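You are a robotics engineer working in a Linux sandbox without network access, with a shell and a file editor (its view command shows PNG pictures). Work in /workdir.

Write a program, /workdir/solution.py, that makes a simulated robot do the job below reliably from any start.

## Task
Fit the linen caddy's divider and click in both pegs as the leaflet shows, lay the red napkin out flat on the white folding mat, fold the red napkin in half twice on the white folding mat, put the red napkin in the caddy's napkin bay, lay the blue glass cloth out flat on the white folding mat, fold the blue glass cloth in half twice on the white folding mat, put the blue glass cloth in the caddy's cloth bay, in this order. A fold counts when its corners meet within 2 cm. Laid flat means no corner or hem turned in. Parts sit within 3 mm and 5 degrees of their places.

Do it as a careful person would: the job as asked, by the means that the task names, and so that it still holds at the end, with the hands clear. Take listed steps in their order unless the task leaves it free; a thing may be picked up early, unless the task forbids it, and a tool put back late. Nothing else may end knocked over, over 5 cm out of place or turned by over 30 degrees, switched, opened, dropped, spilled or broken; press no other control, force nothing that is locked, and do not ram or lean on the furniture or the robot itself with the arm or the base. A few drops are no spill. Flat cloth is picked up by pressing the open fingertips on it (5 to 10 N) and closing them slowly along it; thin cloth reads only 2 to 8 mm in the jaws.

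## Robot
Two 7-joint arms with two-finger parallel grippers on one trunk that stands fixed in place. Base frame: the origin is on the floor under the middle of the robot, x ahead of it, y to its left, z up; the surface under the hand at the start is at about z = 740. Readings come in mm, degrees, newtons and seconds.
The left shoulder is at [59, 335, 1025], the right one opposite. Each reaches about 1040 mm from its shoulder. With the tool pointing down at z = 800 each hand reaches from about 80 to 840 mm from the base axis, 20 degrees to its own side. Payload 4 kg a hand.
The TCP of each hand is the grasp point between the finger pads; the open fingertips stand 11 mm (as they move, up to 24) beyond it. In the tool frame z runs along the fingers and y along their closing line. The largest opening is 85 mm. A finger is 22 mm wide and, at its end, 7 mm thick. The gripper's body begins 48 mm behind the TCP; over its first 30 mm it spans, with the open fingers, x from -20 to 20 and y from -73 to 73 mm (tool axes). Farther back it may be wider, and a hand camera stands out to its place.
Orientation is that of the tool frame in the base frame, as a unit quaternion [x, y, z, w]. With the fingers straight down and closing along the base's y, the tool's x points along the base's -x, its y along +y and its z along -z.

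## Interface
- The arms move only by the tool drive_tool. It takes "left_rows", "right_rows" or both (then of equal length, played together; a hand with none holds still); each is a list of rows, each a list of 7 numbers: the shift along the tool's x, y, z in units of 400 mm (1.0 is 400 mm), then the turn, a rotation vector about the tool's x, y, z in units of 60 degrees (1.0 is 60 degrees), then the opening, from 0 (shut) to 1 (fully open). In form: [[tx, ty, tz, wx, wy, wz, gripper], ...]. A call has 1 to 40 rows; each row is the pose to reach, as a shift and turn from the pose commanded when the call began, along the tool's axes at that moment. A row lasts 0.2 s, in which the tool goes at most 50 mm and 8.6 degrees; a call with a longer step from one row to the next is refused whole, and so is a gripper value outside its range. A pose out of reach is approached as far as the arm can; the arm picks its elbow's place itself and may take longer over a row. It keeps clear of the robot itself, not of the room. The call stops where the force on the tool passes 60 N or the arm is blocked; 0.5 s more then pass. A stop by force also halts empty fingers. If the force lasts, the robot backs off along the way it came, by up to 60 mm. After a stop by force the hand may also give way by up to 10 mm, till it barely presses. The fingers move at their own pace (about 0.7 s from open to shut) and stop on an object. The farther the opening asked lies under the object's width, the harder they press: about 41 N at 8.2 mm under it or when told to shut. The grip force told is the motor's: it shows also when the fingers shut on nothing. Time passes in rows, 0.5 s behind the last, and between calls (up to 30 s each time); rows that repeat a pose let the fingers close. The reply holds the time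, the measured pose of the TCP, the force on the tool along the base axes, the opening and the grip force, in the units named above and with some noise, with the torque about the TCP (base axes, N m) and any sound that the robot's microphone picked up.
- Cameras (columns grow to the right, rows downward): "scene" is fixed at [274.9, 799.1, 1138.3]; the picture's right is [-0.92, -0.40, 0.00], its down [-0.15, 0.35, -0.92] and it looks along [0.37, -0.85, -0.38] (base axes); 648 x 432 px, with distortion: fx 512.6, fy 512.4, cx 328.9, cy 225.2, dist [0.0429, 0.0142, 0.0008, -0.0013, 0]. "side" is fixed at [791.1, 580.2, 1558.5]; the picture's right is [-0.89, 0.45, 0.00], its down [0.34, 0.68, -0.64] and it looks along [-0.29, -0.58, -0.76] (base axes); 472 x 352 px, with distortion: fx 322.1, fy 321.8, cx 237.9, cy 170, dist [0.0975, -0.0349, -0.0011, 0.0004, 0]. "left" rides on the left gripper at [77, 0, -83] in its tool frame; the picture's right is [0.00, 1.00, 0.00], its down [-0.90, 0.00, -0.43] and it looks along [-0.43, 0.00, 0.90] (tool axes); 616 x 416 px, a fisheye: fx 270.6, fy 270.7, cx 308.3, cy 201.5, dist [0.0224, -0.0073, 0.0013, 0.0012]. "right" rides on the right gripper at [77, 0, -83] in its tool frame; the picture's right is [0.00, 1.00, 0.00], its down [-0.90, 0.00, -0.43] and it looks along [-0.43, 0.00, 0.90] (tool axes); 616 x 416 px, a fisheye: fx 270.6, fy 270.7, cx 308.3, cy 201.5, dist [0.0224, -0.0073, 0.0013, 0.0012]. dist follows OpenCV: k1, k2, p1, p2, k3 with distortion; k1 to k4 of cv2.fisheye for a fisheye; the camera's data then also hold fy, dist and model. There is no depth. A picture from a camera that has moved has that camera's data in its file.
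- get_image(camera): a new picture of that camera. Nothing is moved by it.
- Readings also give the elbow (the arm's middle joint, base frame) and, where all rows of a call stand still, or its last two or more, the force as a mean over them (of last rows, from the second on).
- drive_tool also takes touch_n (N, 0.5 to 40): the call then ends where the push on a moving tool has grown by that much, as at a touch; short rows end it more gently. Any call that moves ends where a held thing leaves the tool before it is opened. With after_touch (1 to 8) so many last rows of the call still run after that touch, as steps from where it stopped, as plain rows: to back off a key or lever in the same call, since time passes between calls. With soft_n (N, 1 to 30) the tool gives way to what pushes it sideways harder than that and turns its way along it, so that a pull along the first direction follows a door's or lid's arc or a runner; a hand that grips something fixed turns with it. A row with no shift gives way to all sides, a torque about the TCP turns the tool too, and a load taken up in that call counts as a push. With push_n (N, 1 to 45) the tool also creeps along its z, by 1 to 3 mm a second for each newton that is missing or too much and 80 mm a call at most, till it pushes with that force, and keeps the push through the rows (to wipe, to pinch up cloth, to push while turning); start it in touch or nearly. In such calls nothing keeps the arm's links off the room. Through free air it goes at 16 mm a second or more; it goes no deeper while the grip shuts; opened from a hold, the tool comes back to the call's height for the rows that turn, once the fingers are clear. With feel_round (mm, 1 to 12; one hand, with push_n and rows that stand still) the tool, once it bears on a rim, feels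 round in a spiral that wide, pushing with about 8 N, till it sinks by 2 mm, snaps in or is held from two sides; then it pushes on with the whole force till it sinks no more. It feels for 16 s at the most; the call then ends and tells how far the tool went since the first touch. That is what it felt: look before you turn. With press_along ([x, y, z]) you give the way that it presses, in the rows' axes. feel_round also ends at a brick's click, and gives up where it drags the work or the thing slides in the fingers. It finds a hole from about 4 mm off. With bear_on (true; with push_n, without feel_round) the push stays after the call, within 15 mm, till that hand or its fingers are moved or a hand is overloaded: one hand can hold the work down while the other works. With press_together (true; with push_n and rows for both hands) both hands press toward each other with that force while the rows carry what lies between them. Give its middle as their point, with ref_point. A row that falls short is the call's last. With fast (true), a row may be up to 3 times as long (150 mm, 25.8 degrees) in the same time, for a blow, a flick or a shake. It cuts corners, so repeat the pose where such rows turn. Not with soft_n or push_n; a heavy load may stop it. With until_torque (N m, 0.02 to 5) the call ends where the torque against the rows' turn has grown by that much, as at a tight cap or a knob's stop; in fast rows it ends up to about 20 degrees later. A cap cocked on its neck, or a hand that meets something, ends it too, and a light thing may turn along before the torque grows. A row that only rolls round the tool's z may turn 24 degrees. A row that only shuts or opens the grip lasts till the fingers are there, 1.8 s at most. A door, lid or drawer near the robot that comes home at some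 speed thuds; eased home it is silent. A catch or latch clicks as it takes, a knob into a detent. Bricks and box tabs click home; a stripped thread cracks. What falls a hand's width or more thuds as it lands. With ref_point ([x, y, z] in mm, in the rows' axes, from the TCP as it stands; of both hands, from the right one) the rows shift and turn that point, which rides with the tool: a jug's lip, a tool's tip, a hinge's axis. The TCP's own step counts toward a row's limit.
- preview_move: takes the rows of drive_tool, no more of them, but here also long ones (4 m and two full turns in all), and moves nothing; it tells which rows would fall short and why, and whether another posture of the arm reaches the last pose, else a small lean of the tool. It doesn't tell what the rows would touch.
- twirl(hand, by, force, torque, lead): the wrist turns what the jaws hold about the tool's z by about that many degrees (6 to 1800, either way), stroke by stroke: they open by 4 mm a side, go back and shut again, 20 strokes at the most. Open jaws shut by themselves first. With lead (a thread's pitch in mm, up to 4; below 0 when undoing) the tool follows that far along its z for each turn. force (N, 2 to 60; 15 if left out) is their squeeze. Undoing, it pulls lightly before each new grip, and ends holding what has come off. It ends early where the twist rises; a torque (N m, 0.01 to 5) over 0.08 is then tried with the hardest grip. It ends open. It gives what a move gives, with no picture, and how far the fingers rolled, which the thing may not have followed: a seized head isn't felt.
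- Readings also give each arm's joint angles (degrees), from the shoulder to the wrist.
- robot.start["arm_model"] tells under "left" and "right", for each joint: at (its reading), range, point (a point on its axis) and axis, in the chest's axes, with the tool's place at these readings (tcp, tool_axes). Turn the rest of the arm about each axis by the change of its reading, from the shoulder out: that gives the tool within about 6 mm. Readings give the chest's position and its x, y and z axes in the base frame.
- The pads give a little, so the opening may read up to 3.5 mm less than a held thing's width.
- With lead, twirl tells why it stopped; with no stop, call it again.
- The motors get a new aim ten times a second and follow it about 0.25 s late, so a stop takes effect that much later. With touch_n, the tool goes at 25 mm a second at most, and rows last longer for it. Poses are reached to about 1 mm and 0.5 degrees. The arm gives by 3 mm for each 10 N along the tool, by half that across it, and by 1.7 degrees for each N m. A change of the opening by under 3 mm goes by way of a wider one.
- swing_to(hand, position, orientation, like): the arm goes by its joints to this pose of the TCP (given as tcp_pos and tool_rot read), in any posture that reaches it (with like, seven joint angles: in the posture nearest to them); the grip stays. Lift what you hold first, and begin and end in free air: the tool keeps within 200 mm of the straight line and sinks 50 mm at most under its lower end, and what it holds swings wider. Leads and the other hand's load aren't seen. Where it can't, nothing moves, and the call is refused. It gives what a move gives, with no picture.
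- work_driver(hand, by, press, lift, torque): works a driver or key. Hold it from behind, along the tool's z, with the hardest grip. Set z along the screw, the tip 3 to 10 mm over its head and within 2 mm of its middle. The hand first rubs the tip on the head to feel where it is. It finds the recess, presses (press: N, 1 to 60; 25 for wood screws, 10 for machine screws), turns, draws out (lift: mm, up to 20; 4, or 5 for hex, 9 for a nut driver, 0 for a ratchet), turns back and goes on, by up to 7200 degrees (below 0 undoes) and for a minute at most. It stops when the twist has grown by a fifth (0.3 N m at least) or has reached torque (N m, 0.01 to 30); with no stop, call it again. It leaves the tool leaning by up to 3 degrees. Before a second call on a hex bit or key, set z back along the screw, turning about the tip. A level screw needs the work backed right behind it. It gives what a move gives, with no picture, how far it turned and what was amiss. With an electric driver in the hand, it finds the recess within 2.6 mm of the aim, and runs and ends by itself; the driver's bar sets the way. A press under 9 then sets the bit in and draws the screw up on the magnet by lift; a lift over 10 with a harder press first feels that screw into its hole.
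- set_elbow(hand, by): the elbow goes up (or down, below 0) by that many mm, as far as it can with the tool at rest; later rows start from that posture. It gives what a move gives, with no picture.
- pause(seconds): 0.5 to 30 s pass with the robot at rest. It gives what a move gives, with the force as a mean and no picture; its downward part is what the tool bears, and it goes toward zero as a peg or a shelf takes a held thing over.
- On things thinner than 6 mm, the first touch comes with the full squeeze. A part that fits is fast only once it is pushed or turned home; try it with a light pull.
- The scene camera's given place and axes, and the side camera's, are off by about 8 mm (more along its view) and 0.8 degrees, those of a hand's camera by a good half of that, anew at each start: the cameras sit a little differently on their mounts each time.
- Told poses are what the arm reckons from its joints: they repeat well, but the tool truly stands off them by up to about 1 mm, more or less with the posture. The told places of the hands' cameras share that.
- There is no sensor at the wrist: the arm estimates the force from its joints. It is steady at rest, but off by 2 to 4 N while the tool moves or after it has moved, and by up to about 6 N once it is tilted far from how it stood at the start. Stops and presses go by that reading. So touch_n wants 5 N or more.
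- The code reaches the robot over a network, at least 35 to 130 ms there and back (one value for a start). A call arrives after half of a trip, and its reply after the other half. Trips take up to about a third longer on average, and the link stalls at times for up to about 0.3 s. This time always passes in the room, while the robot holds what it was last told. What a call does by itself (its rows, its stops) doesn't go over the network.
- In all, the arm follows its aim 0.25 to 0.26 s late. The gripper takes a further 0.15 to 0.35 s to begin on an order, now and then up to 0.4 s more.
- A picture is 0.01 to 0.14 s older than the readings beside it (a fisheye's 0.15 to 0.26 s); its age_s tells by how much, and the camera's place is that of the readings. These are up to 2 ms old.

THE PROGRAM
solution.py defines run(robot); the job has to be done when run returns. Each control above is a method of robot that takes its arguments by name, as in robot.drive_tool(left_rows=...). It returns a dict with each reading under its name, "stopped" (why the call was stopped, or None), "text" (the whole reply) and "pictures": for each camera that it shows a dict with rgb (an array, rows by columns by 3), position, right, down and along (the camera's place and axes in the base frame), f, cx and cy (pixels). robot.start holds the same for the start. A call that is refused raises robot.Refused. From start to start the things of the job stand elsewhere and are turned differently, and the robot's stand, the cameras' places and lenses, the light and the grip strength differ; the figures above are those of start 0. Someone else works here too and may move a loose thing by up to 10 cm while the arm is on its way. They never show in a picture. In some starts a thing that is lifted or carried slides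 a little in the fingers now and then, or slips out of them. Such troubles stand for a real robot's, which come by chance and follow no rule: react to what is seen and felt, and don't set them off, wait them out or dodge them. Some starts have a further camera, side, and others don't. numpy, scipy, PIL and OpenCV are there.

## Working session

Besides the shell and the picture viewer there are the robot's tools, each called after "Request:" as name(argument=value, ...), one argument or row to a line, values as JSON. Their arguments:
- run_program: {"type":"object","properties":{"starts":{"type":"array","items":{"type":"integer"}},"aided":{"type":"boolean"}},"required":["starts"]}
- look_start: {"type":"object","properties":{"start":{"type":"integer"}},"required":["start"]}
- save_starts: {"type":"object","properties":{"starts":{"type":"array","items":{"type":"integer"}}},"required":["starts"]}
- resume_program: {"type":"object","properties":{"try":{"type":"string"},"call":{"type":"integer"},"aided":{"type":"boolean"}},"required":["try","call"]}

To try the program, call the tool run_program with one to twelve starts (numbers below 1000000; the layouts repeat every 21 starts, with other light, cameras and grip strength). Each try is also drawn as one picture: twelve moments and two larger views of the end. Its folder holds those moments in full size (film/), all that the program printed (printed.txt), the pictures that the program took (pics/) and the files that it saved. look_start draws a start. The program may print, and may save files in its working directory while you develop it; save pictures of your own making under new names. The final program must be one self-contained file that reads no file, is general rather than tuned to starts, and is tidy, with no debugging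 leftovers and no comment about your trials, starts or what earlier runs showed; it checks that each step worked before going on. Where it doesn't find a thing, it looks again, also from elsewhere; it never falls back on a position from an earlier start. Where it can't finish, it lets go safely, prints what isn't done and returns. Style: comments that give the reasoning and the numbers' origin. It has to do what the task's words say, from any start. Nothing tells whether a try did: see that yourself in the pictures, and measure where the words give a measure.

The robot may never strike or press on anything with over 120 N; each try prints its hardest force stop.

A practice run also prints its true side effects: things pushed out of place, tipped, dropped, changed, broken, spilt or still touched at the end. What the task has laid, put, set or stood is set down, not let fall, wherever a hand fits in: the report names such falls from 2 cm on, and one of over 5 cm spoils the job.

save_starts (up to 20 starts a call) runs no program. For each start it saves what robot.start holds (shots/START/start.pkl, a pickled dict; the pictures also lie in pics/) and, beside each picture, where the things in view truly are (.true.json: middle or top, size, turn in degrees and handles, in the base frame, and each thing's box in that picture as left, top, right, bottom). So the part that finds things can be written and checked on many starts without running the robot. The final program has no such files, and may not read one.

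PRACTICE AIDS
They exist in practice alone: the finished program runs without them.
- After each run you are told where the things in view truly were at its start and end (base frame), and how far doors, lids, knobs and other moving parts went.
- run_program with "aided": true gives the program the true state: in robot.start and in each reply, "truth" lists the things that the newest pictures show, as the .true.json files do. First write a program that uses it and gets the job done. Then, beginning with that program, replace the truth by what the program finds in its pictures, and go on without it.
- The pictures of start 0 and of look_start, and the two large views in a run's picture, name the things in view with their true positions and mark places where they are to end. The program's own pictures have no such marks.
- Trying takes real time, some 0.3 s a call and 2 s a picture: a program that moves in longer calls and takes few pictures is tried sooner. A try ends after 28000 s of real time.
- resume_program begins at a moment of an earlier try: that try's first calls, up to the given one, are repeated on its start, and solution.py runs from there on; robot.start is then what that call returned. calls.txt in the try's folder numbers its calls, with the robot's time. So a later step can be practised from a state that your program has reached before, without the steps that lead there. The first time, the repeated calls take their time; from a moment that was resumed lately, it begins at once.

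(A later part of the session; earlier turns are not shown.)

View /workdir/view/a.png

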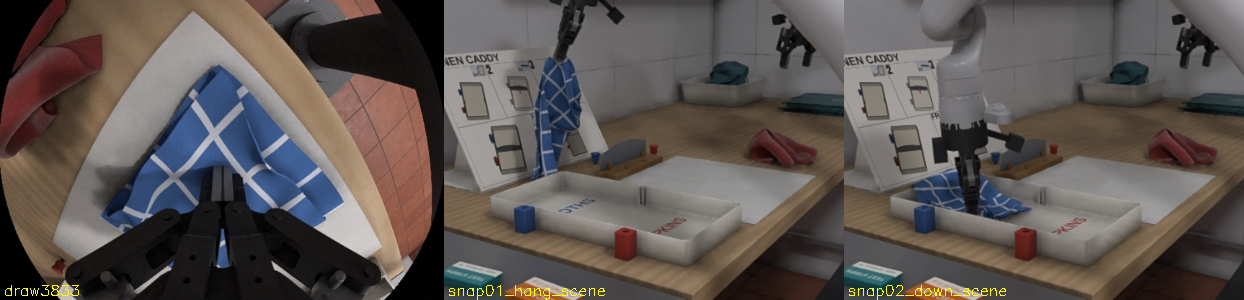

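```bash
cd /workdir; ls runs/073_start2747 | head -80 | tr '\n' ' '; grep -n "push_n" runs/073_start2747/calls.txt | tail -22 | cut -c1-330; cat src/20_motion.py
```

```text
behind406.jpg behind488.jpg behind571.jpg behind654.jpg bench.pkl calls.txt film film.png log.txt look01.jpg look01.pkl look02.jpg look02.pkl look03.jpg look03.pkl look04.jpg look04.pkl look05.jpg look05.pkl look06.jpg look06.pkl look07.jpg look07.pkl look08.jpg look08.pkl look09.jpg look09.pkl look10.jpg look10.pkl look11.jpg look11.pkl look12.jpg look12.pkl look13.jpg look13.pkl look14.jpg look14.pkl look15.jpg look15.pkl look16.jpg look16.pkl look17.jpg look17.pkl look18.jpg look18.pkl look19.jpg look19.pkl look20.jpg look20.pkl look21.jpg look21.pkl look22.jpg look22.pkl look23.jpg look23.pkl look24.jpg look24.pkl look25.jpg look25.pkl pics printed.txt solution.py 
# ---------------------------------------------------------------- arms

TIP = 23.5  # the fingertips' distance beyond the TCP at openings up to 40 mm
CAMERA = np.array([77.0, 0.0, -83.0])  # a hand camera's place in its tool frame


def finger_reach(opening):
    """The same at any opening: each finger swings on a 57 mm link, which leaves 11 mm when wide open."""
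    return TIP - 56.7 + np.sqrt(57 ** 2 - (opening / 2 - 6) ** 2)


class Setback(Exception):
    """A step went wrong; the hands let go, and it is tried again from a new look."""


class Unreached(Setback):
    """An arm can't go the way that was asked."""


def clearance(place, axes, opening, obstacles):
    """The least distance from the hand to obstacles, given as (one end, other end, radius, top)."""
    gap = opening / 2
    sections = [(11, gap, TIP), (11, gap + 7, TIP), (11, gap + 8, 10), (12, gap + 9, 2), (12, gap + 10, -5), (16, gap + 18, -12),
                (18, gap + 22, -20), (19, gap + 27, -33), (20, gap + 32, -48), (20, 0, -48), (38, 45, -78), (38, 0, -78)]
    points = np.array([(a * x, b * y, z) for x, y, z in sections for a in (-1, 1) for b in (-1, 1)]
                      + [CAMERA + (x, y, z) for x in (-14, 14) for y in (-20, 20) for z in (-14, 14)])
    points = points @ np.swapaxes(axes, -1, -2) + place[..., None, :]
    least = np.full(place.shape[:-1], np.inf)
    for one, other, radius, top in obstacles:
        line, offsets = (other - one)[:2], (points - one)[..., :2]
        share = np.clip(offsets @ line / (line @ line + 1e-9), 0, 1)
        beside = length(offsets - share[..., None] * line) - radius
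        least = np.minimum(least, np.maximum(beside, points[..., 2] - top).min(-1))
    return least


class ArmModel:
    """The joint chain of robot.start['arm_model'], used to judge reach and to name postures."""

    def __init__(self, model, chest, chest_axes):
        axes = np.array(chest_axes, float).T
        self.points = np.array(model['point']) @ axes.T + chest
        self.axes = unit(np.array(model['axis']) @ axes.T)
        self.rest = np.array(model['at'], float)
        self.limits = np.array(model['range'], float)
        self.tcp = axes @ model['tcp'] + chest
        self.tool = axes @ np.array(model['tool_axes']).T
        self.shoulder = at(self.points[0], self.points[1][2])
        self.upper = np.linalg.norm(self.points[3] - self.points[1])
        self.fore = np.linalg.norm(self.points[5] - self.points[3])
        self.hand = np.linalg.norm(self.tcp - self.points[5])

    def forward(self, angles):
        """Tool place, tool axes and Jacobian (mm and radians) at these joint angles."""
        rot, shift, points, axes = np.eye(3), np.zeros(3), [], []
        steps = Rotation.from_rotvec(self.axes * np.radians(angles - self.rest)[:, None]).as_matrix()
        for point, axis, step in zip(self.points, self.axes, steps):
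            points.append(rot @ point + shift)
            axes.append(rot @ axis)
            shift = shift + rot @ (point - step @ point)
            rot = rot @ step
        tcp = rot @ self.tcp + shift
        return tcp, rot @ self.tool, np.r_[np.cross(axes, tcp - np.array(points)).T, np.array(axes).T]

    def posture(self, place, axes):
        """Elbow-up joint angles for a pose: the posture with the most room to every joint limit."""
        way = bearing(place - self.hand * axes[:, 2] - self.shoulder)
        angles = np.array([way * self.axes[0][2], 40.0, 0.0, 80.0, 0.0, 50.0, 0.0])
        weight = np.array([1, 1, 1, 300, 300, 300.0])
        for _ in range(60):
            tcp, rot, jacobian = self.forward(angles)
            miss = np.r_[place - tcp, Rotation.from_matrix(axes @ rot.T).as_rotvec()] * weight
            if np.linalg.norm(miss) < 0.5:
                break
            jacobian = jacobian * weight[:, None]
            jacobian[:, 2] = 0  # the upper arm doesn't roll, which keeps the elbow on top
            step = np.degrees(jacobian.T @ np.linalg.solve(jacobian @ jacobian.T + 400 * np.eye(6), miss))
            angles = np.clip(angles + step * min(1, 25 / np.abs(step).max()), *self.limits.T)
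        return angles

    def elbow(self, wrist):
        """Where the elbow is when it stays on top."""
        span, line = length(wrist - self.shoulder)[..., None], unit(wrist - self.shoulder)
        along = np.clip((self.upper ** 2 - self.fore ** 2 + span ** 2) / (2 * span), -self.upper, self.upper)
        return self.shoulder + along * line + np.sqrt(self.upper ** 2 - along ** 2) * unit(UP - line[..., 2:] * line)

    def wrist(self, place, axes):
        """The wrist's place and the angles of its three joints, the first of them without its sign."""
        wrist = place - self.hand * axes[..., 2]
        forearm = wrist - self.elbow(wrist)
        hinge = np.cross(axes[..., 2], forearm)
        return (wrist, angle(hinge, np.cross(wrist - self.shoulder, UP)), angle(forearm, axes[..., 2]),
                np.degrees(np.arctan2((hinge * axes[..., 0]).sum(-1), (hinge * axes[..., 1]).sum(-1))))

    def slack(self, place, axes):
        """How comfortably poses are reached, in mm (a degree counts as 3 mm); below 0 they aren't."""
        wrist, twist, bend, roll = self.wrist(place, axes)
        span, trunk = length(wrist - self.shoulder), np.hypot(wrist[..., 0], np.maximum(wrist[..., 2] - self.shoulder[2], 0))
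        ahead = ((self.elbow(wrist) - self.shoulder) * unit((wrist - self.shoulder) * [1, 1, 0])).sum(-1)
        # The elbow's limit of 145 degrees leaves a span of 245 mm, an upright upper arm and a straight
        # wrist are singular, and the two roll joints end at 175 degrees.
        return np.minimum.reduce([self.upper + self.fore - 10 - span, span - 265, trunk - 200, ahead - 50, 3 * (112 - bend),
                                  3 * (bend - 20), 3 * (160 - np.abs(roll)), 3 * (120 - twist)])

    def balls(self, place, axes):
        """The arm at a pose as balls (x, y, z, radius): fingers, knuckles, camera, hand and links."""
        hand = np.array([(0, 20, 10, 14), (0, -20, 10, 14), (0, 32, -35, 22), (0, -32, -35, 22), (*CAMERA, 25)]
                        + [(0, 0, -z, 45) for z in range(100, 311, 70)], float)
        hand[:, :3] = hand[:, :3] @ axes.T + place
        elbow = self.elbow(hand[-1, :3])
        links = np.r_[np.linspace(hand[-1, :3], elbow, 6), np.linspace(elbow, self.shoulder, 7)]
        return np.r_[hand, np.insert(links, 3, 48, axis=1)]

    def outward(self, place):
        return unit(at(np.asarray(place) - self.shoulder, 0))

    def unwound(self, yaw, place):
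        """A yaw as the last joint has to reach it: its dead zone is with the camera toward the shoulder."""
        way = bearing(self.outward(place))
        return way + wrap(yaw - way)

    def eased(self, points, axes, ahead=0.0):
        """These axes, leaned as little as it takes to bring the spot `ahead` of the TCP to all of the points."""
        leans = np.arange(-48, 49, 4.0)
        turned = turn(np.cross(self.outward(points[-1]), UP), leans) @ axes
        slack = np.min([self.slack(point - ahead * turned[..., 2], turned) for point in points], 0)
        return turned[np.argmax(np.minimum(slack, 5) - 0.2 * np.abs(leans))]

    def easy(self, point, yaw, ahead=0.0, liked=0.0):
        """The pose nearest to upright that brings the spot `ahead` of the TCP to a point with room to spare."""
        def pose(lean):
            axes = leaning(yaw, lean * self.outward(point))
            return point - ahead * axes[:, 2], axes
        return pose(max(np.arange(-45, 66, 3.0), key=lambda a: min(self.slack(*pose(a)), 25) - 0.1 * abs(a - liked)))


class Robot:
    """The robot's controls in terms of poses in the base frame; openings are in mm."""

    FULL = 85.0

    def __init__(self, robot):
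        self.api = robot
        self.state = dict(robot.start)
        chest = np.array(self.state['chest position'], float)
        self.arm = {h: ArmModel(self.state['arm_model'][h], chest, self.state['chest axes']) for h in HANDS}
        self.asked = {h: min(self.FULL, self.opening(h)) for h in HANDS}
        self.empty = {h: 0.0 for h in HANDS}  # what the jaws read when shut on nothing
        self.snaps = 0  # how many the microphone has picked up

    def place(self, hand):
        return np.array(self.state[hand + '_tcp_pos'], float)

    def axes(self, hand):
        return Rotation.from_quat(self.state[hand + '_tool_rot']).as_matrix()

    def opening(self, hand):
        return float(self.state[hand + '_opening'])

    def force(self, hand):
        return np.array(self.state[hand + '_contact_force'], float)

    def tips(self, hand):
        return self.place(hand) + TIP * self.axes(hand)[:, 2]

    def holding(self, hand, least=0.45):
        """Cloth that is about to slide out adds 0.7 mm to what empty jaws read, a whole layer 1.5 mm."""
        return self.asked[hand] == 0 and self.opening(hand) > self.empty[hand] + least

    def gap(self, left, right):
        """The room between the two arms at these poses."""
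        a, b = self.arm['left'].balls(*left[:2]), self.arm['right'].balls(*right[:2])
        return (length(a[:, None, :3] - b[:, :3]) - a[:, 3:] - b[:, 3]).min()

    def note(self, reply):
        self.state.update(reply)
        self.snaps += 'snap' in str(reply.get('heard'))
        return reply

    def pause(self, seconds):
        return self.note(self.api.pause(seconds=seconds))

    def raise_elbows(self, hands):
        """Turns of the tool swing the elbow out, and then the wrist runs into its limits. True if one had to rise."""
        sunk = {h: self.arm[h].elbow(self.place(h) - self.arm[h].hand * self.axes(h)[:, 2])[2] - self.state[h + '_elbow'][2] for h in hands}
        for hand in hands:
            if sunk[hand] > 20:
                t0 = self.state['time_s']  #DEV
                self.note(self.api.set_elbow(hand=hand, by=float(sunk[hand])))
                print('   elbow', hand, round(sunk[hand]), 'dt %.1f' % (self.state['time_s'] - t0), np.round(self.state[hand + '_joint angles']).astype(int).tolist())  #DEV
        return max(sunk.values()) > 20

    def picture(self, camera):
        return self.note(self.api.get_image(camera=camera))['pictures'][camera]

    def rows(self, paths):
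        """drive_tool's rows for lists of (place, axes, opening), for one hand or both together."""
        rows = {}
        for hand, path in paths.items():
            place, axes = self.place(hand), self.axes(hand)
            rows[hand + '_rows'] = [[*(axes.T @ (p - place) / 400).tolist(),
                                     *(np.degrees(Rotation.from_matrix(axes.T @ r).as_rotvec()) / 60).tolist(),
                                     float(np.clip((width or 0) / self.FULL, 0, 1))] for p, r, width in path]
        return rows

    def reaches(self, paths):
        """Whether the robot itself finds that these poses can be passed in turn."""
        reply = self.api.preview_move(**self.rows(paths))
        if 'every row is in reach' not in reply['text']: print('  PREVIEW', reply['text'][:260].replace('\n', ' | '))  #DEV
        return 'every row is in reach' in reply['text']

    def drive(self, paths, **options):
        reply = self.note(self.api.drive_tool(**self.rows(paths), **options))
        self.asked.update({hand: path[-1][2] for hand, path in paths.items()})
        reply['short'] = any('out of reach' in key for key in reply)
        if reply['short']: print('SHORT', [(k, v) for k, v in reply.items() if 'out of reach' in k], {h[0]: np.round(reply[h + '_joint angles']).astype(int).tolist() for h in paths})  #DEV
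        return reply

    @staticmethod
    def between(start, goal, count, arm=None):
        """Rows from one pose to the next. The yaw goes the short way, or as the last joint of `arm` allows."""
        (yaw0, lean0), (yaw1, lean1) = yaw_and_lean(start[1]), yaw_and_lean(goal[1])
        if arm is None or abs(wrap(yaw1 - yaw0)) < 30:
            yaw1 = yaw0 + wrap(yaw1 - yaw0)
        else:
            yaw0, yaw1 = arm.unwound(yaw0, start[0]), arm.unwound(yaw1, goal[0])
        return [(start[0] + (goal[0] - start[0]) * s, leaning(yaw0 + (yaw1 - yaw0) * s, lean0 + (lean1 - lean0) * s),
                 goal[2]) for s in np.arange(1, count + 1) / count]

    @staticmethod
    def longest_row(start, rows, step):
        """The longest of these rows as a share of what a row may be (8.6 degrees, less a margin)."""
        return max(max(np.linalg.norm(b[0] - a[0]) / step, np.degrees(Rotation.from_matrix(a[1].T @ b[1]).magnitude()) / 8.2)
                   for a, b in zip([start] + rows, rows))

    def go(self, ways, step=45.0, rest=0, **options):
        """Move through waypoints (place, axes, opening) on straight lines; None keeps a value.

        Two hands pass their waypoints together. `rest` rows stand still at the end."""
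        now = {h: self.pose(h) for h in ways}
        legs = []
        for leg in zip(*ways.values()):
            now = {h: tuple(old if new is None else new for old, new in zip(now[h], point))
                   for h, point in zip(ways, leg)}
            legs.append(now)
        raised = False
        while True:
            now = first = {h: self.pose(h) for h in ways}
            rows = []
            for index, goals in enumerate(legs):
                count = 1
                while True:
                    part = {h: self.between(now[h], goals[h], count) for h in ways}
                    excess = max(self.longest_row(now[h], part[h], step) for h in ways)
                    if excess <= 1:
                        break
                    count = int(np.ceil(count * excess))
                rows += [(index, {h: part[h][k] for h in ways}) for k in range(count)]
                now = goals
            rows += rows[-1:] * rest
            # A call has 40 rows at most, and a turn vector is unique only below 180 degrees.
            count = next((k for k, (_, row) in enumerate(rows[:40]) if any(
                Rotation.from_matrix(first[h][1].T @ row[h][1]).magnitude() > np.radians(170) for h in ways)), 40)
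            held = [h for h in HANDS if self.holding(h)]
            reply = self.drive({h: [row[h] for _, row in rows[:count]] for h in ways}, **options)
            if 'left the tool' in (reply['stopped'] or ''):
                # Cloth that only brushed the fingers ends a call too, so it is the jaws that tell.
                self.drive({h: [self.pose(h)] * 3 for h in held or ways})
                if any(self.asked[h] == 0 and not self.holding(h) for h in held):
                    raise Setback('it slid from the fingers')
                print('  (left the tool, going on)')  #DEV
            elif reply['stopped'] and 'touch_n' not in options:
                raise Setback(reply['stopped'])
            elif reply['short'] and any(length(self.place(h) - legs[-1][h][0]) > 6 for h in ways):
                if raised or not self.raise_elbows(ways):
                    raise Unreached('a pose is out of reach')
                raised = True
            elif count >= len(rows) or reply['stopped'] or reply['short']:
                return reply
            reached = min(range(len(rows[:count])), key=lambda k: sum(
                length(rows[k][1][h][0] - self.place(h)) + 100 * np.linalg.norm(rows[k][1][h][1] - self.axes(h)) for h in ways))
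            legs = legs[rows[min(reached + 1, len(rows) - 1)][0]:]

    def move(self, hand, place=None, axes=None, opening=None, **options):
        place = None if place is None else np.asarray(place, float)
        return self.go({hand: [(place, axes, opening)]}, **options)

    def pose(self, hand):
        return self.place(hand), self.axes(hand), self.asked[hand]

    def route(self, hand, goal, level):
        """Waypoints up to a level, across and down to a goal, leaned as little as the arm's reach demands."""
        arm, start = self.arm[hand], self.pose(hand)
        goal = tuple(old if new is None else new for old, new in zip(start, goal))
        first, last = ((at(place, max(place[2], level)), axes, opening) for place, axes, opening in (start, goal))
        return [(place, arm.eased([place], axes), opening)
                for place, axes, opening in [first] + self.between(first, last, 5, arm)] + [goal]

    def travel(self, goals, rest=0, level=880.0):
        """Take hands to poses (place, axes, opening) over the top of everything on the table."""
        routes = {h: self.route(h, goal, level) for h, goal in goals.items()}
        orders = [[tuple(routes)]] + [[HANDS[:1], HANDS[1:]], [HANDS[1:], HANDS[:1]]] * (len(routes) == 2)

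        def room(order):
            now, least = {h: self.pose(h) for h in HANDS}, 35
            for hands, k in itertools.product(order, range(7)):
                now.update({h: routes[h][k] for h in hands})
                least = min(least, self.gap(now['left'], now['right']))
            return least

        try:
            if any(self.wound(h) for h in routes):
                raise Unreached('an arm is wound up')
            for hands in max(orders, key=room):
                self.go({h: routes[h] for h in hands}, rest=rest)
            return
        except Setback as trouble:
            print('travel:', trouble)  #DEV
            if not isinstance(trouble, Unreached):
                raise
        # The straight way leads past a joint's end or the other arm, so each arm goes by its joints.
        for hand, route in routes.items():
            if self.place(hand)[2] < level:
                self.drive({hand: [(self.place(hand) + rise * UP, *self.pose(hand)[1:]) for rise in (40, 80, 120)]})
        for hand, route in routes.items():
            if not self.swing(hand, at(route[-2][0], max(route[-2][0][2], level + 60)), route[-2][1]):
                raise Setback('the %s arm finds no way' % hand)
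        self.go({h: route[-1:] for h, route in routes.items()}, rest=rest)

    def wound(self, hand):
        """Whether the shoulder or the wrist has flipped over, which leaves their joints little room."""
        return np.abs(self.state[hand + '_joint angles'])[[0, 2, 4]].max() > 125

    def parked(self, hand):
        """A pose out to the hand's own side, clear of everything that the other arm does."""
        side = 1 if hand == 'left' else -1
        return np.array([470.0, side * 530, 960]), tool(side * 20, 10), None

    def viewing(self, hand, target, height, yaws=None, back=0.0):
        """A pose whose camera looks at a target from `height`, from as little behind it as the arm allows."""
        arm = self.arm[hand]
        way = bearing(arm.outward(target))
        options = []
        for yaw in way + np.arange(-90, 91, 30) if yaws is None else yaws:
            for behind in back + np.arange(0, 1.1 * height, 20):
                # At a lean of 17 degrees, straight down lies in the middle of the picture's free part.
                axes = tool(yaw, 17 + np.degrees(np.arctan2(behind, height)))
                place = target + height * UP - behind * heading(yaw) - axes @ CAMERA
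                options.append((min(arm.slack(place, axes), 20) - 0.05 * behind - 0.02 * abs(wrap(yaw - way)), place, axes))
        return (*max(options, key=lambda option: option[0])[1:], None if self.holding(hand) else self.FULL)

    def push(self, hand, force, **options):
        """Push straight down from where the hand is."""
        return self.drive({hand: [self.pose(hand)] * 3}, push_n=force,
                          press_along=(self.axes(hand).T @ -UP).tolist(), **options)

    def swing(self, hand, place, axes):
        """Go by the joints into the elbow-up posture; False if the robot finds no way."""
        try:
            self.note(self.api.swing_to(hand=hand, position=[float(v) for v in place],
                                        orientation=Rotation.from_matrix(axes).as_quat().tolist(),
                                        like=self.arm[hand].posture(np.asarray(place, float), axes).tolist()))
        except self.api.Refused as e:
            print('swing refused', e)  #DEV
            return False
        return True
```

```bash
cd /workdir; cat dev/stow_crease.py; cat src/80_cloth.py; cat src/70_outline.py
```

```text
# ---------------------------------------------------------------- into the bay

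HEM = 21.0  # so much of a pinched crease stands upright in the jaws


def crease_grip(bench, outline, ways):
    """A wide pinch on the last crease, which holds all four layers."""
    ends = [corner_of(outline, (-ways[0], sign * ways[1])) for sign in (1, -1)]
    along = unit(ends[1] - ends[0])
    point, inward = 0.55 * ends[0] + 0.45 * ends[1], np.cross(UP, along) * np.sign(np.cross(UP, along) @ ways[0])
    offsets = outline.rim - point
    # The outer finger has to clear whatever sticks out most across its width.
    near = (np.abs(offsets @ along) < 12) & (length(offsets) < 40)
    return edge_grip(bench, point + min(offsets[near] @ inward, default=0) * inward, inward, 50, 7, 5)._replace(care=0.05)


def stowing_course(bench, colour, grip, hang, aside):
    """Lift the folded cloth by its last crease, and draw it over the bay's near wall so that it trails flat.

    `hang` is its length below the fingertips."""
    caddy, start = bench.caddy, at(anchor(grip), MAT_TOP)
    # Stations are told along the pinch's inward way, which points back from the way that the cloth goes.
    swing, bay = wrap(bearing(-caddy.y) - bearing(grip.inward)), caddy.bay(colour) + aside * caddy.x
    above = bay - 150 * caddy.y + (hang + 30) * UP
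    lifted = start + 45 * grip.inward + (hang + 30) * UP
    course = [pinch_station(bench, grip), Station([start + 12 * grip.inward + 70 * UP], grip.inward, -20, 0.29)]
    course += [Station([lifted + share * (above - lifted)], turn(UP, share * swing) @ grip.inward, -15, 0.29) for share in (0, 0.33, 0.67, 1)]
    # The crease stands 21 mm tall in the jaws, and it should fall 10 mm short of the far wall.
    end = BAY_HALF - 10 - HEM - 3
    return course + [Station([bay + along * caddy.y + rise * UP], -caddy.y, -pitch, 0.6, opening)
                     for along, rise, pitch, opening in ((-110, hang + 8, 15, 0), (-40, hang - 15, 15, 0), (10, 65, 15, 0), (end, 35, 8, 0), (end, 13, 8, 16))]


def stow(bench, colour, outline, ways):
    """Put the folded cloth in its bay. Returns the ways of its open corner there."""
    bot, caddy = bench.bot, bench.caddy
    grip, depth = crease_grip(bench, outline, ways), np.ptp(outline.rim @ ways[0])
    side = caddy.x * np.sign(np.cross(ways[0], ways[1])[2])
    aside = (grip.edge - outline.middle) @ ways[1] * (side @ caddy.x)
    options = []
    for hand in HANDS:
        cost, poses = plan(bench, {hand: stowing_course(bench, colour, grip, depth - 20, aside)})
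        options.append((cost, {hand: grip}, poses))
    print('  stow options', [round(o[0]) for o in options], 'aside %.0f' % aside)  #DEV
    _, grips, poses = first_in_reach(bench, options)
    mark(bench, 'stow', [grip], [grip.sweep])  #DEV
    hand, = grips
    pinch(bench, grips, poses, 8)
    bot.go({hand: poses[hand][1:6]}, step=28, rest=4)
    stack(bench, 'hanging')  #DEV
    bot.go({hand: poses[hand][6:]}, step=20, rest=2)
    stack(bench, 'down')  #DEV
    bot.drive({hand: [(bot.place(hand) - back * bot.axes(hand)[:, 2], bot.axes(hand), 16) for back in (0, 0.3, 0, 0.3, 4, 12, 24, 40, 70)]})
    return -caddy.y, side


# ---------------------------------------------------------------- laying flat

def lifting_course(bench, grips, hand):
    """From two pinches straight up, then round and over until the cloth hangs across the mat."""
    tips = {h: anchor(grip) - 4 * grip.inward for h, grip in grips.items()}
    line, middle, grip = tips['left'] - tips['right'], (tips['left'] + tips['right']) / 2, grips[hand]
    swing, square = wrap(bearing(bench.mat_axes[:, 1]) - bearing(line)), unit(np.cross(line, UP))
    # The closing line turns the short way until it is square to the line between the hands.
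    ahead, first = 1 if square @ grip.inward > 0 else -1, pinch_station(bench, grip)
    # The hands come up 30 mm closer than they gripped, so that the cloth between them starts slack.
    line = line - 30 * unit(line) * (length(line) > 160)
    return [first._replace(way=ahead * first.way, pitch=ahead * first.pitch),
            Station([at(tips[hand], MAT_TOP + 90)], ahead * grip.inward, 0, 0.19)] + [
        Station([at(middle + moved * (bench.mat - middle) + SIDE[hand] * turn(UP, swung * swing) @ line / 2, MAT_TOP + rise)],
                turn(UP, swung * swing) @ square, 0, 0.1, 0, 28 * SIDE[hand])
        for moved, swung, rise in ((0.3, 0, 200), (0.7, 0.2, 290), (1, 0.6, 320), (1, 1, 320))]


def laying_course(bench, hand, span, hang, ahead, aside, beyond, splay=45):
    """Lay the hanging cloth down away from the robot, dragging it, until the hands are `ahead` of the mat's middle.

    With `beyond` its hem is first let down past the table's edge, 197 mm before the mat's middle.
    Drawn up over that edge and over the mat's, the trailing tips can't get under the cloth."""
    x, side = bench.mat_axes[:, 0], SIDE[hand]
    if beyond:
        path = (-185, hang + 32), (-222, hang + 15), (-222, hang - 50), (-150, hang - 70), (ahead - 160, 140), (ahead - 85, 60)
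    else:
        path = (ahead - hang - 40, hang + 30), (ahead - hang - 22, hang - 5), (ahead - hang + 45, hang - 50), (ahead - 110, 100)
    y = aside + side * span / 2
    # A corner is let go along its diagonal and well pitched, else its tip keeps standing up.
    return [Station([bench.on_mat(along, y, MAT_TOP + rise)], x, 12, 0.1, 0, 28 * side) for along, rise in path] + [
        Station([bench.on_mat(ahead - 45, y, MAT_TOP + 30)], turn(UP, 0.67 * splay * side) @ x, 20, 0.2),
        release_station(bench.on_mat(ahead, y, MAT_TOP + 4), turn(UP, splay * side) @ x, 20, wipe=10)]


def turns_over(grips):
    """Whether the side that is now on top will lie underneath."""
    line = grips['left'].edge - grips['right'].edge
    return sum(np.cross(grip.inward, line)[2] for grip in grips.values()) > 0


def pair_plans(bench, grips):
    """The ways to share two grips between the hands, as (cost, grips, poses)."""
    for one, other in (grips, grips[::-1]):
        line, taken = one.edge - other.edge, {'left': one, 'right': other}
        # The arms don't cross: the left hand is the left one, or at the cloth's left side the far one.
        if unit(line) @ bench.mat_axes[:, 1] > (-0.4 if unit(line) @ bench.mat_axes[:, 0] > 0 else 0.35):
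            cost, poses = plan(bench, {h: lifting_course(bench, taken, h) + laying_course(
                bench, h, min(length(line) + 10, 285), 280, 135, 0, False) for h in HANDS})
            yield cost, taken, poses


def stretch(bench, longest):
    """Move the hands apart until the cloth between them is taut, and return their span.

    Past the `longest` span they hold no hem, and they go back to one that is easy to lay down."""
    bot, across, zero = bench.bot, bench.mat_axes[:, 1], None
    while True:
        span = length(bot.tips('left') - bot.tips('right')) + 10
        bot.go({h: [(bot.place(h) + SIDE[h] * 5 * across, None, None)] for h in HANDS})
        pull = (bot.force('right') - bot.force('left')) @ across / 2
        # The force reading shifts by a few newtons whenever the arms start to move, so the first step sets its zero.
        zero = pull if zero is None else zero
        print(' %.0f:%.1f(%.1f %.1f)' % (span, pull - zero, bot.opening('left'), bot.opening('right')), end='')  #DEV
        if span > longest or not all(bot.holding(h) for h in HANDS):
            print(in_jaws(bench, HANDS)); snap(bench, 'stretch', ('scene',))  #DEV
            bot.go({h: [(bot.place(h) - SIDE[h] * max(span / 2 - 95, 0) * across, None, None)] for h in HANDS})
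            if span > longest:
                return 190
            raise Setback('the cloth slid from the fingers')
        if pull - zero > 3:
            return span - 1.2 * (pull - zero) - 2


def spread(bench, grips, poses, size, odds):
    """Lift the cloth by two pinches, pull it taut between them and lay it out on the mat."""
    bot, x = bench.bot, bench.mat_axes[:, 0]
    pinch(bench, grips, poses)
    # A clean tip reads 2.4 mm at the most and takes 6 mm from the span; a kinked one takes more.
    held = sum(np.interp(bot.opening(h), (2.2, 3), (6, 16)) for h in HANDS)
    odds = {h: odds[h] if bot.opening(h) < 4.5 else min(odds[h], 0.5) for h in HANDS}
    bot.go({h: poses[h][1:6] for h in HANDS}, step=45, rest=1)
    bot.raise_elbows(HANDS)
    span = stretch(bench, size.max() + 50)
    cloth_probe(bench, 'hanging span %.0f' % span)  #DEV
    misses = np.abs(span + held - size)
    # The cloth is laid toward the mat's right edge, which leaves the fingers room beside the caddy.
    if misses.min() < 28:
        hang = size[1 - misses.argmin()] - held / 2
        ahead, aside = (hang - held / 2) / 2, (span + held) / 2 - 160
    else:
        # The hem below the likelier corner comes to lie near the mat's middle.
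        hang, ahead, aside = size.max(), 130, min((odds['right'] - odds['left']) * span / 3, 115 - span / 2)
    for beyond, splay in itertools.product((True, False)[int(misses.min() >= 28):], (45, 0)):
        courses = {h: laying_course(bench, h, span, hang, ahead, aside, beyond, splay) for h in HANDS}
        cost, poses = plan(bench, courses, {h: (facing_of(bot.axes(h), x),) for h in HANDS}, {h: 0 for h in HANDS})
        print('  lay: held %.0f' % held, misses, 'beyond', beyond, 'cost %.0f' % cost, 'flip', turns_over(grips))  #DEV
        if cost < 300 and bot.reaches(poses):
            break
    else:
        raise Setback('the arms would not reach')
    bot.go({h: poses[h][:1 + beyond] for h in HANDS}, step=35, rest=3)
    bot.go({h: poses[h][1 + beyond:] for h in HANDS}, step=30)
    heads = [(bot.tips(h), 0.95 if misses.min() < 12 else odds[h]) for h in HANDS]
    cloth_probe(bench, 'down ' + in_jaws(bench, HANDS))  #DEV
    release(bench, {h: course[-1].way for h, course in courses.items()}, wipe=10)
    return heads, x


def corner_odds(outline, trail):
    """The outline's vertices with the chance that each is a corner of the cloth.

    A crease meets a hem at 90 degrees or more, so a sharper vertex is a corner unless a pinch made
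    it. What trails last behind the hands hung lowest, and that is always a corner."""
    vertices, odds = outline.vertices(), []
    for vertex in vertices:
        chance = np.interp(vertex.angle, (95, 115, 150), (0.8, 0.3, 0.05))
        if trail is not None:
            heads, way = trail
            if vertex.point @ way < (outline.rim @ way).min() + 12:
                chance = max(chance, np.interp(vertex.angle, (110, 150), (0.95, 0.5)))
            for head, was in heads:
                if length((vertex.point - head)[:2]) < 45:
                    chance = was * np.interp(vertex.angle, (115, 150), (1, 0.5))
        odds.append(chance)
    return vertices, odds


def promising_pairs(outline, size, trail):
    """Pairs of vertices for the two hands, as (promise, vertices, their odds of being corners)."""
    pairs = []
    for (a, p), (b, q) in itertools.combinations(zip(*corner_odds(outline, trail)), 2):
        apart = length(a.point - b.point)
        if apart < 105:
            continue
        match = np.interp(min(np.abs(apart + 4 - size)), (14, 35), (1, 0))
        straight = min(outline.waviness(a.index, b.index), outline.waviness(b.index, a.index)) < 16
        # Two neighbouring corners end the search. A corner and a point of its hem bring a neighbour to light.
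        neighbours = 0 if apart > size.max() + 20 else 0.35 + 0.4 * match + 0.25 * match * straight
        ending = max(p * q, 0.5 * match * max(p, q)) * neighbours
        opening = max(p, q) * (0.2 + 0.2 * straight + 0.1 * min(apart / 200, 1)) * (apart < size.max() + 20)
        # Taking the same two points again would change little.
        again = trail is not None and all(any(length((v.point - head)[:2]) < 50 for head, _ in trail[0]) for v in (a, b))
        pairs.append(((ending + (1 - ending) * opening) * (0.25 if again else 1), (a, b), (p, q)))
    return pairs


def vertex_grip(bench, vertex, chance, veer):
    """A fold springs out of the narrow pinch that suits a corner."""
    width = np.interp(chance, (0.5, 0.8, 0.9), (52, 42, P['tipW']))
    return edge_grip(bench, vertex.point, turn(UP, veer) @ vertex.inward, width, 9, width * np.radians(3))


def drag_by_an_edge(bench, outline, trail, missed):
    """Drag the cloth over the mat by its likeliest corner."""
    options = []
    for vertex, chance in zip(*corner_odds(outline, trail)):
        for hand, veer in itertools.product(HANDS, (0, -30, 30)):
            grip = vertex_grip(bench, vertex, chance, veer)
            cost, poses = plan(bench, {hand: [pinch_station(bench, grip)]})
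            cost += 0.1 * abs(veer) + 25 * (hand == 'left') + 40 * (1 - chance)
            options.append((cost + 30 * sum(length(vertex.point - point) < 25 for point in missed), {hand: grip}, poses, chance))
    _, grips, poses, chance = first_in_reach(bench, options)
    mark(bench, 'drag', list(grips.values()), [chance])  #DEV
    missed += [grip.edge for grip in grips.values()]
    pinch(bench, grips, poses)
    head, way = drag(bench, *grips)
    return [(head, chance)], way


def sides(outline, corners):
    """Like promising_pairs(), for a cloth that lies nearly flat."""
    vertices = []
    for corner in corners:
        inward = unit(corners.mean(0) - corner)
        near = outline.rim[length(np.cross(outline.rim - corner, inward)) < 11]
        vertices.append(Vertex(0, corner + ((near - corner) @ inward).min() * inward, inward, 90))
    return [(0.9, (vertices[k - 1], vertices[k]), (0.95, 0.95)) for k in range(4)]


def spread_once(bench, outline, size, pairs, trail, missed):
    """The most promising move that the arms can make. Returns where the hands let go, and their way.

    `missed` lists the points that were gripped since the cloth last changed its shape."""
    best = -np.inf, None
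    pairs = [(promise * 0.6 ** sum(length(v.point - point) < 25 for v in pair for point in missed), pair, odds)
             for promise, pair, odds in pairs if length((outline.middle - bench.mat)[:2]) < 200]
    for promise, pair, odds in sorted(pairs, key=lambda pair: -pair[0])[:6]:
        for veers in [(0, 0)] + list(itertools.product((25, -25), repeat=2)):
            if promise - 0.1 * any(veers) <= max(best[0], 0.12):
                break
            grips = [vertex_grip(bench, *choice) for choice in zip(pair, odds, veers)]
            for cost, taken, poses in pair_plans(bench, grips):
                # A pinch turns a tip under. Only if the cloth is turned over does it come to the top, to be smoothed out.
                merit = promise * (1 if turns_over(taken) else 1 - 0.4 * promise ** 2) - 0.1 * any(veers) - max(cost - 45, 0) / 200
                if cost < 130 and merit > best[0]:
                    best = merit, (taken, poses, size, dict(zip(HANDS, odds if taken['left'] is grips[0] else odds[::-1])))
                    best_cost = cost  #DEV
    if best[1] is None:
        return drag_by_an_edge(bench, outline, trail, missed)
    mark(bench, 'pair %.2f cost %.0f' % (best[0], best_cost), list(best[1][0].values()), list(best[1][3].values()))  #DEV
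    missed += [grip.edge for grip in best[1][0].values()]
    # How the cloth is laid down is settled once it hangs.
    if not hover(bench, best[1][0], {h: poses[:6] for h, poses in best[1][1].items()}):
        raise Setback('the arms would not reach')
    return spread(bench, *best[1])


def flatness(outline, size):
    """None unless the cloth lies open; else its corners, how far short of each it ends, and whether its hems lie well."""
    if outline.area < 0.85 * size.prod():
        return None
    corners, gaps = outline.corners()
    ends = [outline.nearest(corner) for corner in corners]
    waves = max(outline.waviness(ends[k - 1], ends[k]) for k in range(4))
    sides = length(corners - np.roll(corners, 1, 0))
    short = min((np.tile(wanted, 2) - sides for wanted in (size, size[::-1])), key=lambda short: np.abs(short).sum()).max()
    print('  flat? gaps', gaps, 'waves %.0f short %.0f area %.2f' % (waves, short, outline.area / size.prod()))  #DEV
    if gaps.max() > 45 or waves > 35 or short > 45:
        return None
    # A hem that is turned in takes 20 mm or more from the outline, and a blunt corner some of that too.
    return corners, gaps, max(waves - 4, short) < 16 + max(gaps.max() - 10, 0) and outline.area > 0.955 * size.prod()


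def square_up(bench, colour, corners):
    """The two nudges that do most to draw a flat cloth into a rectangle on the mat; none if it is one."""
    local = ((corners - bench.mat) @ bench.mat_axes)[:, :2]
    quarters = np.sign(local - local.mean(0))
    half = min((TAUT_SIDES[colour][::order] / 2 for order in (1, -1)), key=lambda half: np.abs(local - local.mean(0) - quarters * half).sum())
    # Around the cloth, 17 mm of mat are wanted for the outer finger of a pinch.
    play = np.maximum(MAT_HALF - half - 17, 0) + 2
    shifts = np.c_[np.clip(local.mean(0), -play, play) + quarters * half - local, np.zeros(4)] @ bench.mat_axes.T
    print('  square_up', shifts[:, :2].round().astype(int).tolist())  #DEV
    if length(shifts).max() < 9:
        return []
    # Limp cloth follows a pull, whereas a push only wrinkles it.
    outward = unit(corners - corners.mean(0))
    need = 0.5 * length(shifts) + (shifts * outward).sum(1)
    return [(at(corners[k] - 45 * outward[k], MAT_TOP), shifts[k]) for k in np.argsort(-need)[:2]]


def lay_flat(bench, colour, around):
    """Returns the flat cloth's outline."""
    size, trail, missed, smoothed, squared, last = CLOTH_SIDES[colour], None, [], 0, 0, None
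    for _ in range(ROUNDS):
        outline = see_cloth(bench, colour, around)
        if last is not None and np.percentile(length(outline.rim[::5, None] - last.rim).min(1), 90) > 22:
            missed = []
        around, last = outline.middle, outline
        corners, gaps, even = flatness(outline, size) or (None, None, False)
        defects(bench, corners, gaps)  #DEV
        if bench.bot.state['time_s'] > P['until'] + (corners is not None) * 80: break  #DEV
        try:
            if corners is not None:
                # A tip that is turned in falls 12 mm or more short of its corner, one that stands up about 9.
                blunt = gaps > (4, 8, 11)[min(smoothed, 2)]
                pulls = square_up(bench, colour, corners)
                on_mat = np.all(np.abs((corners - bench.mat) @ bench.mat_axes)[:, :2] < MAT_HALF + 3)
                if blunt.any() and smoothed < 3 and (on_mat or squared >= 2):
                    outward = unit(corners - corners.mean(0))
                    smooth(bench, [(corners[k] - max(62, 2 * gaps[k] + 10) * outward[k], outward[k]) for k in np.flatnonzero(blunt)])
                    smoothed += 1
                    continue
                # A cloth that covers too little has a hem or a pleat turned in, which no nudge draws out.
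                if pulls and squared < 3 + 2 * (not on_mat) and (smoothed < 3 or not blunt.any()) and outline.area > 0.93 * size.prod():
                    nudge(bench, pulls, bench.mat_axes[:, 0], 8.5)
                    squared += 1
                    continue
                if even and on_mat and gaps.max() < 11:
                    return outline
            pairs = promising_pairs(outline, size, trail) if corners is None else sides(outline, corners)
            trail = spread_once(bench, outline, size, pairs, trail, missed)
            around, smoothed, squared = bench.mat, 0, 0
        except Setback as trouble:
            print('Laying out the %s cloth: %s.' % (colour, trouble))
            if any(bench.bot.tips(h)[2] > CADDY_RIM + 30 and bench.bot.asked[h] == 0 for h in HANDS):
                trail, around = None, bench.mat
            smoothed, squared = smoothed + 1, squared + 1
            put_down(bench)
    raise Setback("the %s cloth won't lie flat" % colour)


# ---------------------------------------------------------------- seeing cloth

CLOTH_SIDES = {'red': np.array([290.0, 290.0]), 'blue': np.array([263.0, 303.0])}  # as they lie when laid out
TAUT_SIDES = {'red': np.array([297.0, 297.0]), 'blue': np.array([275.0, 310.0])}  # and when drawn straight

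Vertex = collections.namedtuple('Vertex', 'index point inward angle')


class Outline:
    """A cloth's outline from above: points 2 mm apart, counter-clockwise."""

    def __init__(self, rim, whole):
        self.whole = whole
        flat = rim[:, :2].astype(np.float32)
        if cv2.contourArea(flat, oriented=True) < 0:
            rim = rim[::-1]
        run = np.r_[0, np.cumsum(length(np.diff(rim, axis=0, append=rim[:1])))]
        self.rim = np.stack([np.interp(np.arange(0, run[-1], 2), run[:-1], values, period=run[-1]) for values in rim.T], -1)
        self.area = cv2.contourArea(flat)
        box = cv2.boxPoints(cv2.minAreaRect(flat))
        self.box = np.insert(box if cv2.contourArea(box, oriented=True) > 0 else box[::-1], 2, rim[0, 2], axis=1).astype(float)
        self.middle = self.box.mean(0)

    def vertices(self):
        """The convex bends of the outline, judged over 24 mm each way."""
        before, after = (np.roll(self.rim, shift, 0) - self.rim for shift in (12, -12))
        angles = np.where(np.cross(after, before)[:, 2] > 0, angle(before, after), 180)
        return [Vertex(k, self.rim[k], unit(unit(before[k]) + unit(after[k])), angles[k])
                for k in np.flatnonzero((angles == ndimage.minimum_filter1d(angles, 21, mode='wrap')) & (angles < 150))]

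    def stretch(self, first, last):
        return np.roll(self.rim, -first, 0)[:(last - first) % len(self.rim) + 1]

    def waviness(self, first, last):
        """How far the outline between two of its points strays from the straight line."""
        part = self.stretch(first, last)
        return length(np.cross(part - part[0], unit(part[-1] - part[0]))).max()

    def corners(self):
        """The four corners of a flat cloth, and how far short of each it ends.

        A corner is where its two hems would meet. Hems bow by 10 mm, so each is followed only near
        the corner, yet beyond the 25 mm that a pinched tip spoils."""
        def meeting(one, other):
            lines = []
            for part in (one, other):
                dx, dy, x, y = cv2.fitLine(part[:, :2].astype(np.float32), cv2.DIST_HUBER, 2, 0.01, 0.01).ravel()
                lines.append((dy, -dx, dx * y - dy * x))
            meet = np.cross(*lines)
            return at(meet / (meet[2] + 1e-9), self.box[0, 2])

        found = []
        for corner in self.box:
            rim = np.roll(self.rim, -int(length(self.rim - corner).argmin()), 0)
            point = meeting(rim[14:48], rim[-48:-14])
            found.append(point if length(point - corner) < 45 and angle(rim[40] - rim[14], rim[-40] - rim[-14]) < 115 else corner)
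        return np.array(found), np.array([length(self.rim - corner).min() for corner in found])

    def nearest(self, point):
        return int(length(self.rim - point).argmin())


def outline_in(cam, colour, centre, allowed, z=MAT_TOP + 2):
    """The largest patch of a colour where `allowed` holds, or None if it is too small for a cloth."""
    view = TopView(cam, centre, 330, z)
    patch = ((np.nan_to_num(shown(cam, colour, view.grid)) > 0.5) & allowed(view.grid)).astype(np.uint8)
    # The glass cloth's white stripes are 6 mm wide.
    patch = cv2.morphologyEx(patch, cv2.MORPH_CLOSE, cv2.getStructuringElement(cv2.MORPH_ELLIPSE, (13, 13)))
    patch = cv2.morphologyEx(patch, cv2.MORPH_OPEN, np.ones((3, 3)))
    rim = max(cv2.findContours(patch, cv2.RETR_EXTERNAL, cv2.CHAIN_APPROX_NONE)[0], key=cv2.contourArea, default=None)
    if rim is None or cv2.contourArea(rim) < 4000:
        return None
    columns, rows = rim[:, 0].T
    whole = ndimage.binary_erosion(view.seen, iterations=4)[rows, columns].all()
    return Outline(ndimage.gaussian_filter1d(view.points(rim[:, 0]), 1.5, axis=0, mode='wrap'), whole)


def see_cloth(bench, colour, around):
    """The cloth's outline from straight above. It is sought around a point first, then all over the table."""
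    bot = bench.bot

    def on_table(points):
        # The floor tiles, which are red too, show beyond the table's edge, 25 mm before the mat.
        x, y, _ = np.moveaxis((points - bench.mat) @ bench.mat_axes, -1, 0)
        for p in MASKS: x = np.where(length((points - p)[..., :2]) < 22, 999, x)  #DEV
        return (x > -MAT_HALF[0] - 22) & (x < 330) & (bench.caddy.local(points)[..., 1] < 95)

    for target in [around] + [bench.on_mat(x, y) for x, y in ((0, -350), (0, 0), (30, 290), (50, -620))]:
        for height in (420, 470, 500):
            hand = 'right' if target[1] < 130 else 'left'
            other = HANDS[hand == 'left']
            bot.travel({hand: bot.viewing(hand, target, height), other: bot.parked(other)}, rest=2)
            cam = bench.eyes.look(hand)
            outline = outline_in(cam, colour, target, on_table)
            sketch(bench, colour, cam, outline, target)  #DEV
            if outline is None:
                break
            if outline.whole and length((outline.middle - target)[:2]) < 130:
                return outline
            target = outline.middle
        else:
            return outline
    raise Setback('the %s cloth is not to be seen' % colour)
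```

```bash
cd /workdir; awk '$0 ~ /3[4-7][0-9]\.[0-9]/' runs/073_start2747/calls.txt | head -24 | cut -c1-300; for d in runs/07[23]* runs/069*; do grep "nudged" $d/log.txt | sed "s|^|$(basename $d) |"; done | wc -l; for d in runs/073*; do grep "smoothed -\?[0-9]* \[" $d/log.txt | cut -c1-140 | sed "s|^|$(basename $d) |" | head -3; done
```

```text
151 340.7 s drive_tool
152 341.5 s drive_tool
153 347.3 s drive_tool
154 347.4 s get_image
155 352.6 s drive_tool
156 355.7 s drive_tool
157 357.1 s drive_tool
158 361.8 s drive_tool
159 361.8 s get_image
160 366.8 s drive_tool
161 369.9 s drive_tool
162 371.3 s drive_tool
163 375.9 s drive_tool
164 376.0 s get_image
172
073_start2520   smoothed -23 [('l', 'lean0', 'z-0.5', 69.6, [5.0, -1.0, 8.0]), ('r', 'lean0', 'z-0.7', 71.2, [-2.0, 1.0, 11.0])] 
073_start2520   smoothed -21 [('l', 'lean0', 'z-1.7', 69.6, [3.0, -3.0, 9.0]), ('r', 'lean0', 'z-1.9', 71.2, [1.0, 2.0, 6.0])] 
073_start2520   smoothed -21 [('l', 'lean0', 'z-1.6', 71.6, [1.0, -3.0, 8.0]), ('r', 'lean0', 'z-1.9', 71.6, [3.0, 4.0, 7.0])] 
073_start2542   smoothed -23 [('l', 'lean0', 'z-0.5', 71.3, [-1.0, 0.0, 9.0]), ('r', 'lean0', 'z-0.8', 71.3, [-3.0, 4.0, 8.0])] 
073_start2542   smoothed -18 [('l', 'lean-7', 'z-1.5', 71.6, [-3.0, -3.0, 9.0]), ('r', 'lean0', 'z-1.9', 72.0, [-5.0, 4.0, 9.0])] 
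073_start2542   smoothed -18 [('l', 'lean-7', 'z-1.6', 71.6, [-2.0, -1.0, 9.0]), ('r', 'lean0', 'z-1.5', 72.4, [-4.0, 4.0, 8.0])] 
073_start2565   smoothed -20 [('l', 'lean0', 'z-0.9', 71.3, [-3.0, -3.0, 8.0]), ('r', 'lean-3', 'z-1.5', 71.6, [4.0, 1.0, 5.0])] 
073_start2565   smoothed -12 [('l', 'lean0', 'z-0.9', 70.7, [4.0, 4.0, 6.0])] 
073_start2565   smoothed -16 [('l', 'lean0', 'z-1.4', 70.7, [3.0, -2.0, 6.0]), ('r', 'lean-7', 'z-2.5', 71.6, [1.0, 0.0, 7.0])] 
073_start2587   smoothed -24 [('l', 'lean0', 'z0.8', 70.7, [-3.0, 0.0, 9.0]), ('r', 'lean0', 'z-0.4', 70.7, [-4.0, 2.0, 10.0])] 
073_start2587   smoothed -20 [('l', 'lean-4', 'z-0.9', 70.7, [3.0, 1.0, 7.0]), ('r', 'lean0', 'z-1.3', 70.7, [1.0, 2.0, 7.0])] 
073_start2609   smoothed -20 [('l', 'lean4', 'z-2.0', 72.4, [-2.0, -1.0, 9.0]), ('r', 'lean0', 'z-0.8', 71.6, [-3.0, 1.0, 9.0])] 
073_start2609   smoothed -20 [('l', 'lean-3', 'z-2.2', 71.6, [1.0, -2.0, 5.0]), ('r', 'lean0', 'z-2.0', 71.6, [2.0, 2.0, 8.0])] 
073_start2609   smoothed -20 [('l', 'lean-3', 'z-2.3', 72.8, [3.0, -3.0, 8.0]), ('r', 'lean0', 'z-1.9', 71.6, [1.0, 2.0, 6.0])] 
073_start2633   smoothed -12 [('l', 'lean0', 'z-1.2', 71.2, [-4.0, -1.0, 9.0])] 
073_start2633   smoothed -12 [('l', 'lean0', 'z-1.3', 72.3, [-7.0, -3.0, 11.0])] 
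073_start2633   smoothed -20 [('l', 'lean0', 'z-1.9', 71.5, [1.0, -4.0, 6.0]), ('r', 'lean-3', 'z-2.1', 71.5, [-0.0, 1.0, 10.0])] 
073_start2656   smoothed -8 [('l', 'lean4', 'z-0.7', 69.4, [-3.0, 1.0, 9.0])] 
073_start2701   smoothed -24 [('l', 'lean0', 'z-1.3', 71.5, [3.0, -3.0, 7.0]), ('r', 'lean0', 'z-1.2', 71.5, [-3.0, 3.0, 10.0])] 
073_start2701   smoothed -12 [('l', 'lean0', 'z-0.8', 70.8, [1.0, -3.0, 6.0])] 
073_start2701   smoothed -13 [('l', 'lean0', 'z-1.9', 71.5, [2.0, -2.0, 7.0]), ('r', 'lean-11', 'z-1.9', 71.2, [3.0, 1.0, 7.0])] 
073_start2725   smoothed -24 [('l', 'lean0', 'z-0.3', 71.1, [-3.0, -4.0, 9.0]), ('r', 'lean0', 'z-0.1', 71.1, [-2.0, 1.0, 10.0])] 
073_start2725   smoothed -19 [('l', 'lean-3', 'z-1.0', 71.1, [4.0, -3.0, 8.0]), ('r', 'lean0', 'z-1.0', 71.1, [2.0, 2.0, 7.0])] 
073_start2725   smoothed -19 [('l', 'lean-3', 'z-1.3', 70.7, [3.0, -3.0, 7.0]), ('r', 'lean0', 'z-0.9', 70.7, [3.0, 3.0, 7.0])] 
073_start2747   smoothed -12 [('r', 'lean0', 'z-0.3', 71.6, [-4.0, -4.0, 9.0])] 
073_start2747   smoothed -18 [('l', 'lean-7', 'z-2.8', 71.2, [2.0, -2.0, 9.0]), ('r', 'lean0', 'z-1.6', 71.6, [2.0, 0.0, 6.0])] 
073_start2747   smoothed -18 [('l', 'lean-7', 'z-2.1', 70.8, [0.0, -2.0, 5.0]), ('r', 'lean0', 'z-1.8', 72.0, [2.0, 3.0, 7.0])] 
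073_start2763   smoothed -11 [('r', 'lean0', 'z-0.8', 71.6, [-2.0, 1.0, 9.0])] 
073_start2763   smoothed -23 [('l', 'lean0', 'z-1.2', 71.6, [-5.0, -3.0, 9.0]), ('r', 'lean0', 'z-1.5', 71.6, [-3.0, 2.0, 9.0])] 
073_start2763   smoothed -23 [('l', 'lean0', 'z-1.2', 71.2, [-4.0, -6.0, 8.0]), ('r', 'lean0', 'z-1.6', 72.0, [-2.0, 3.0, 8.0])] 
```

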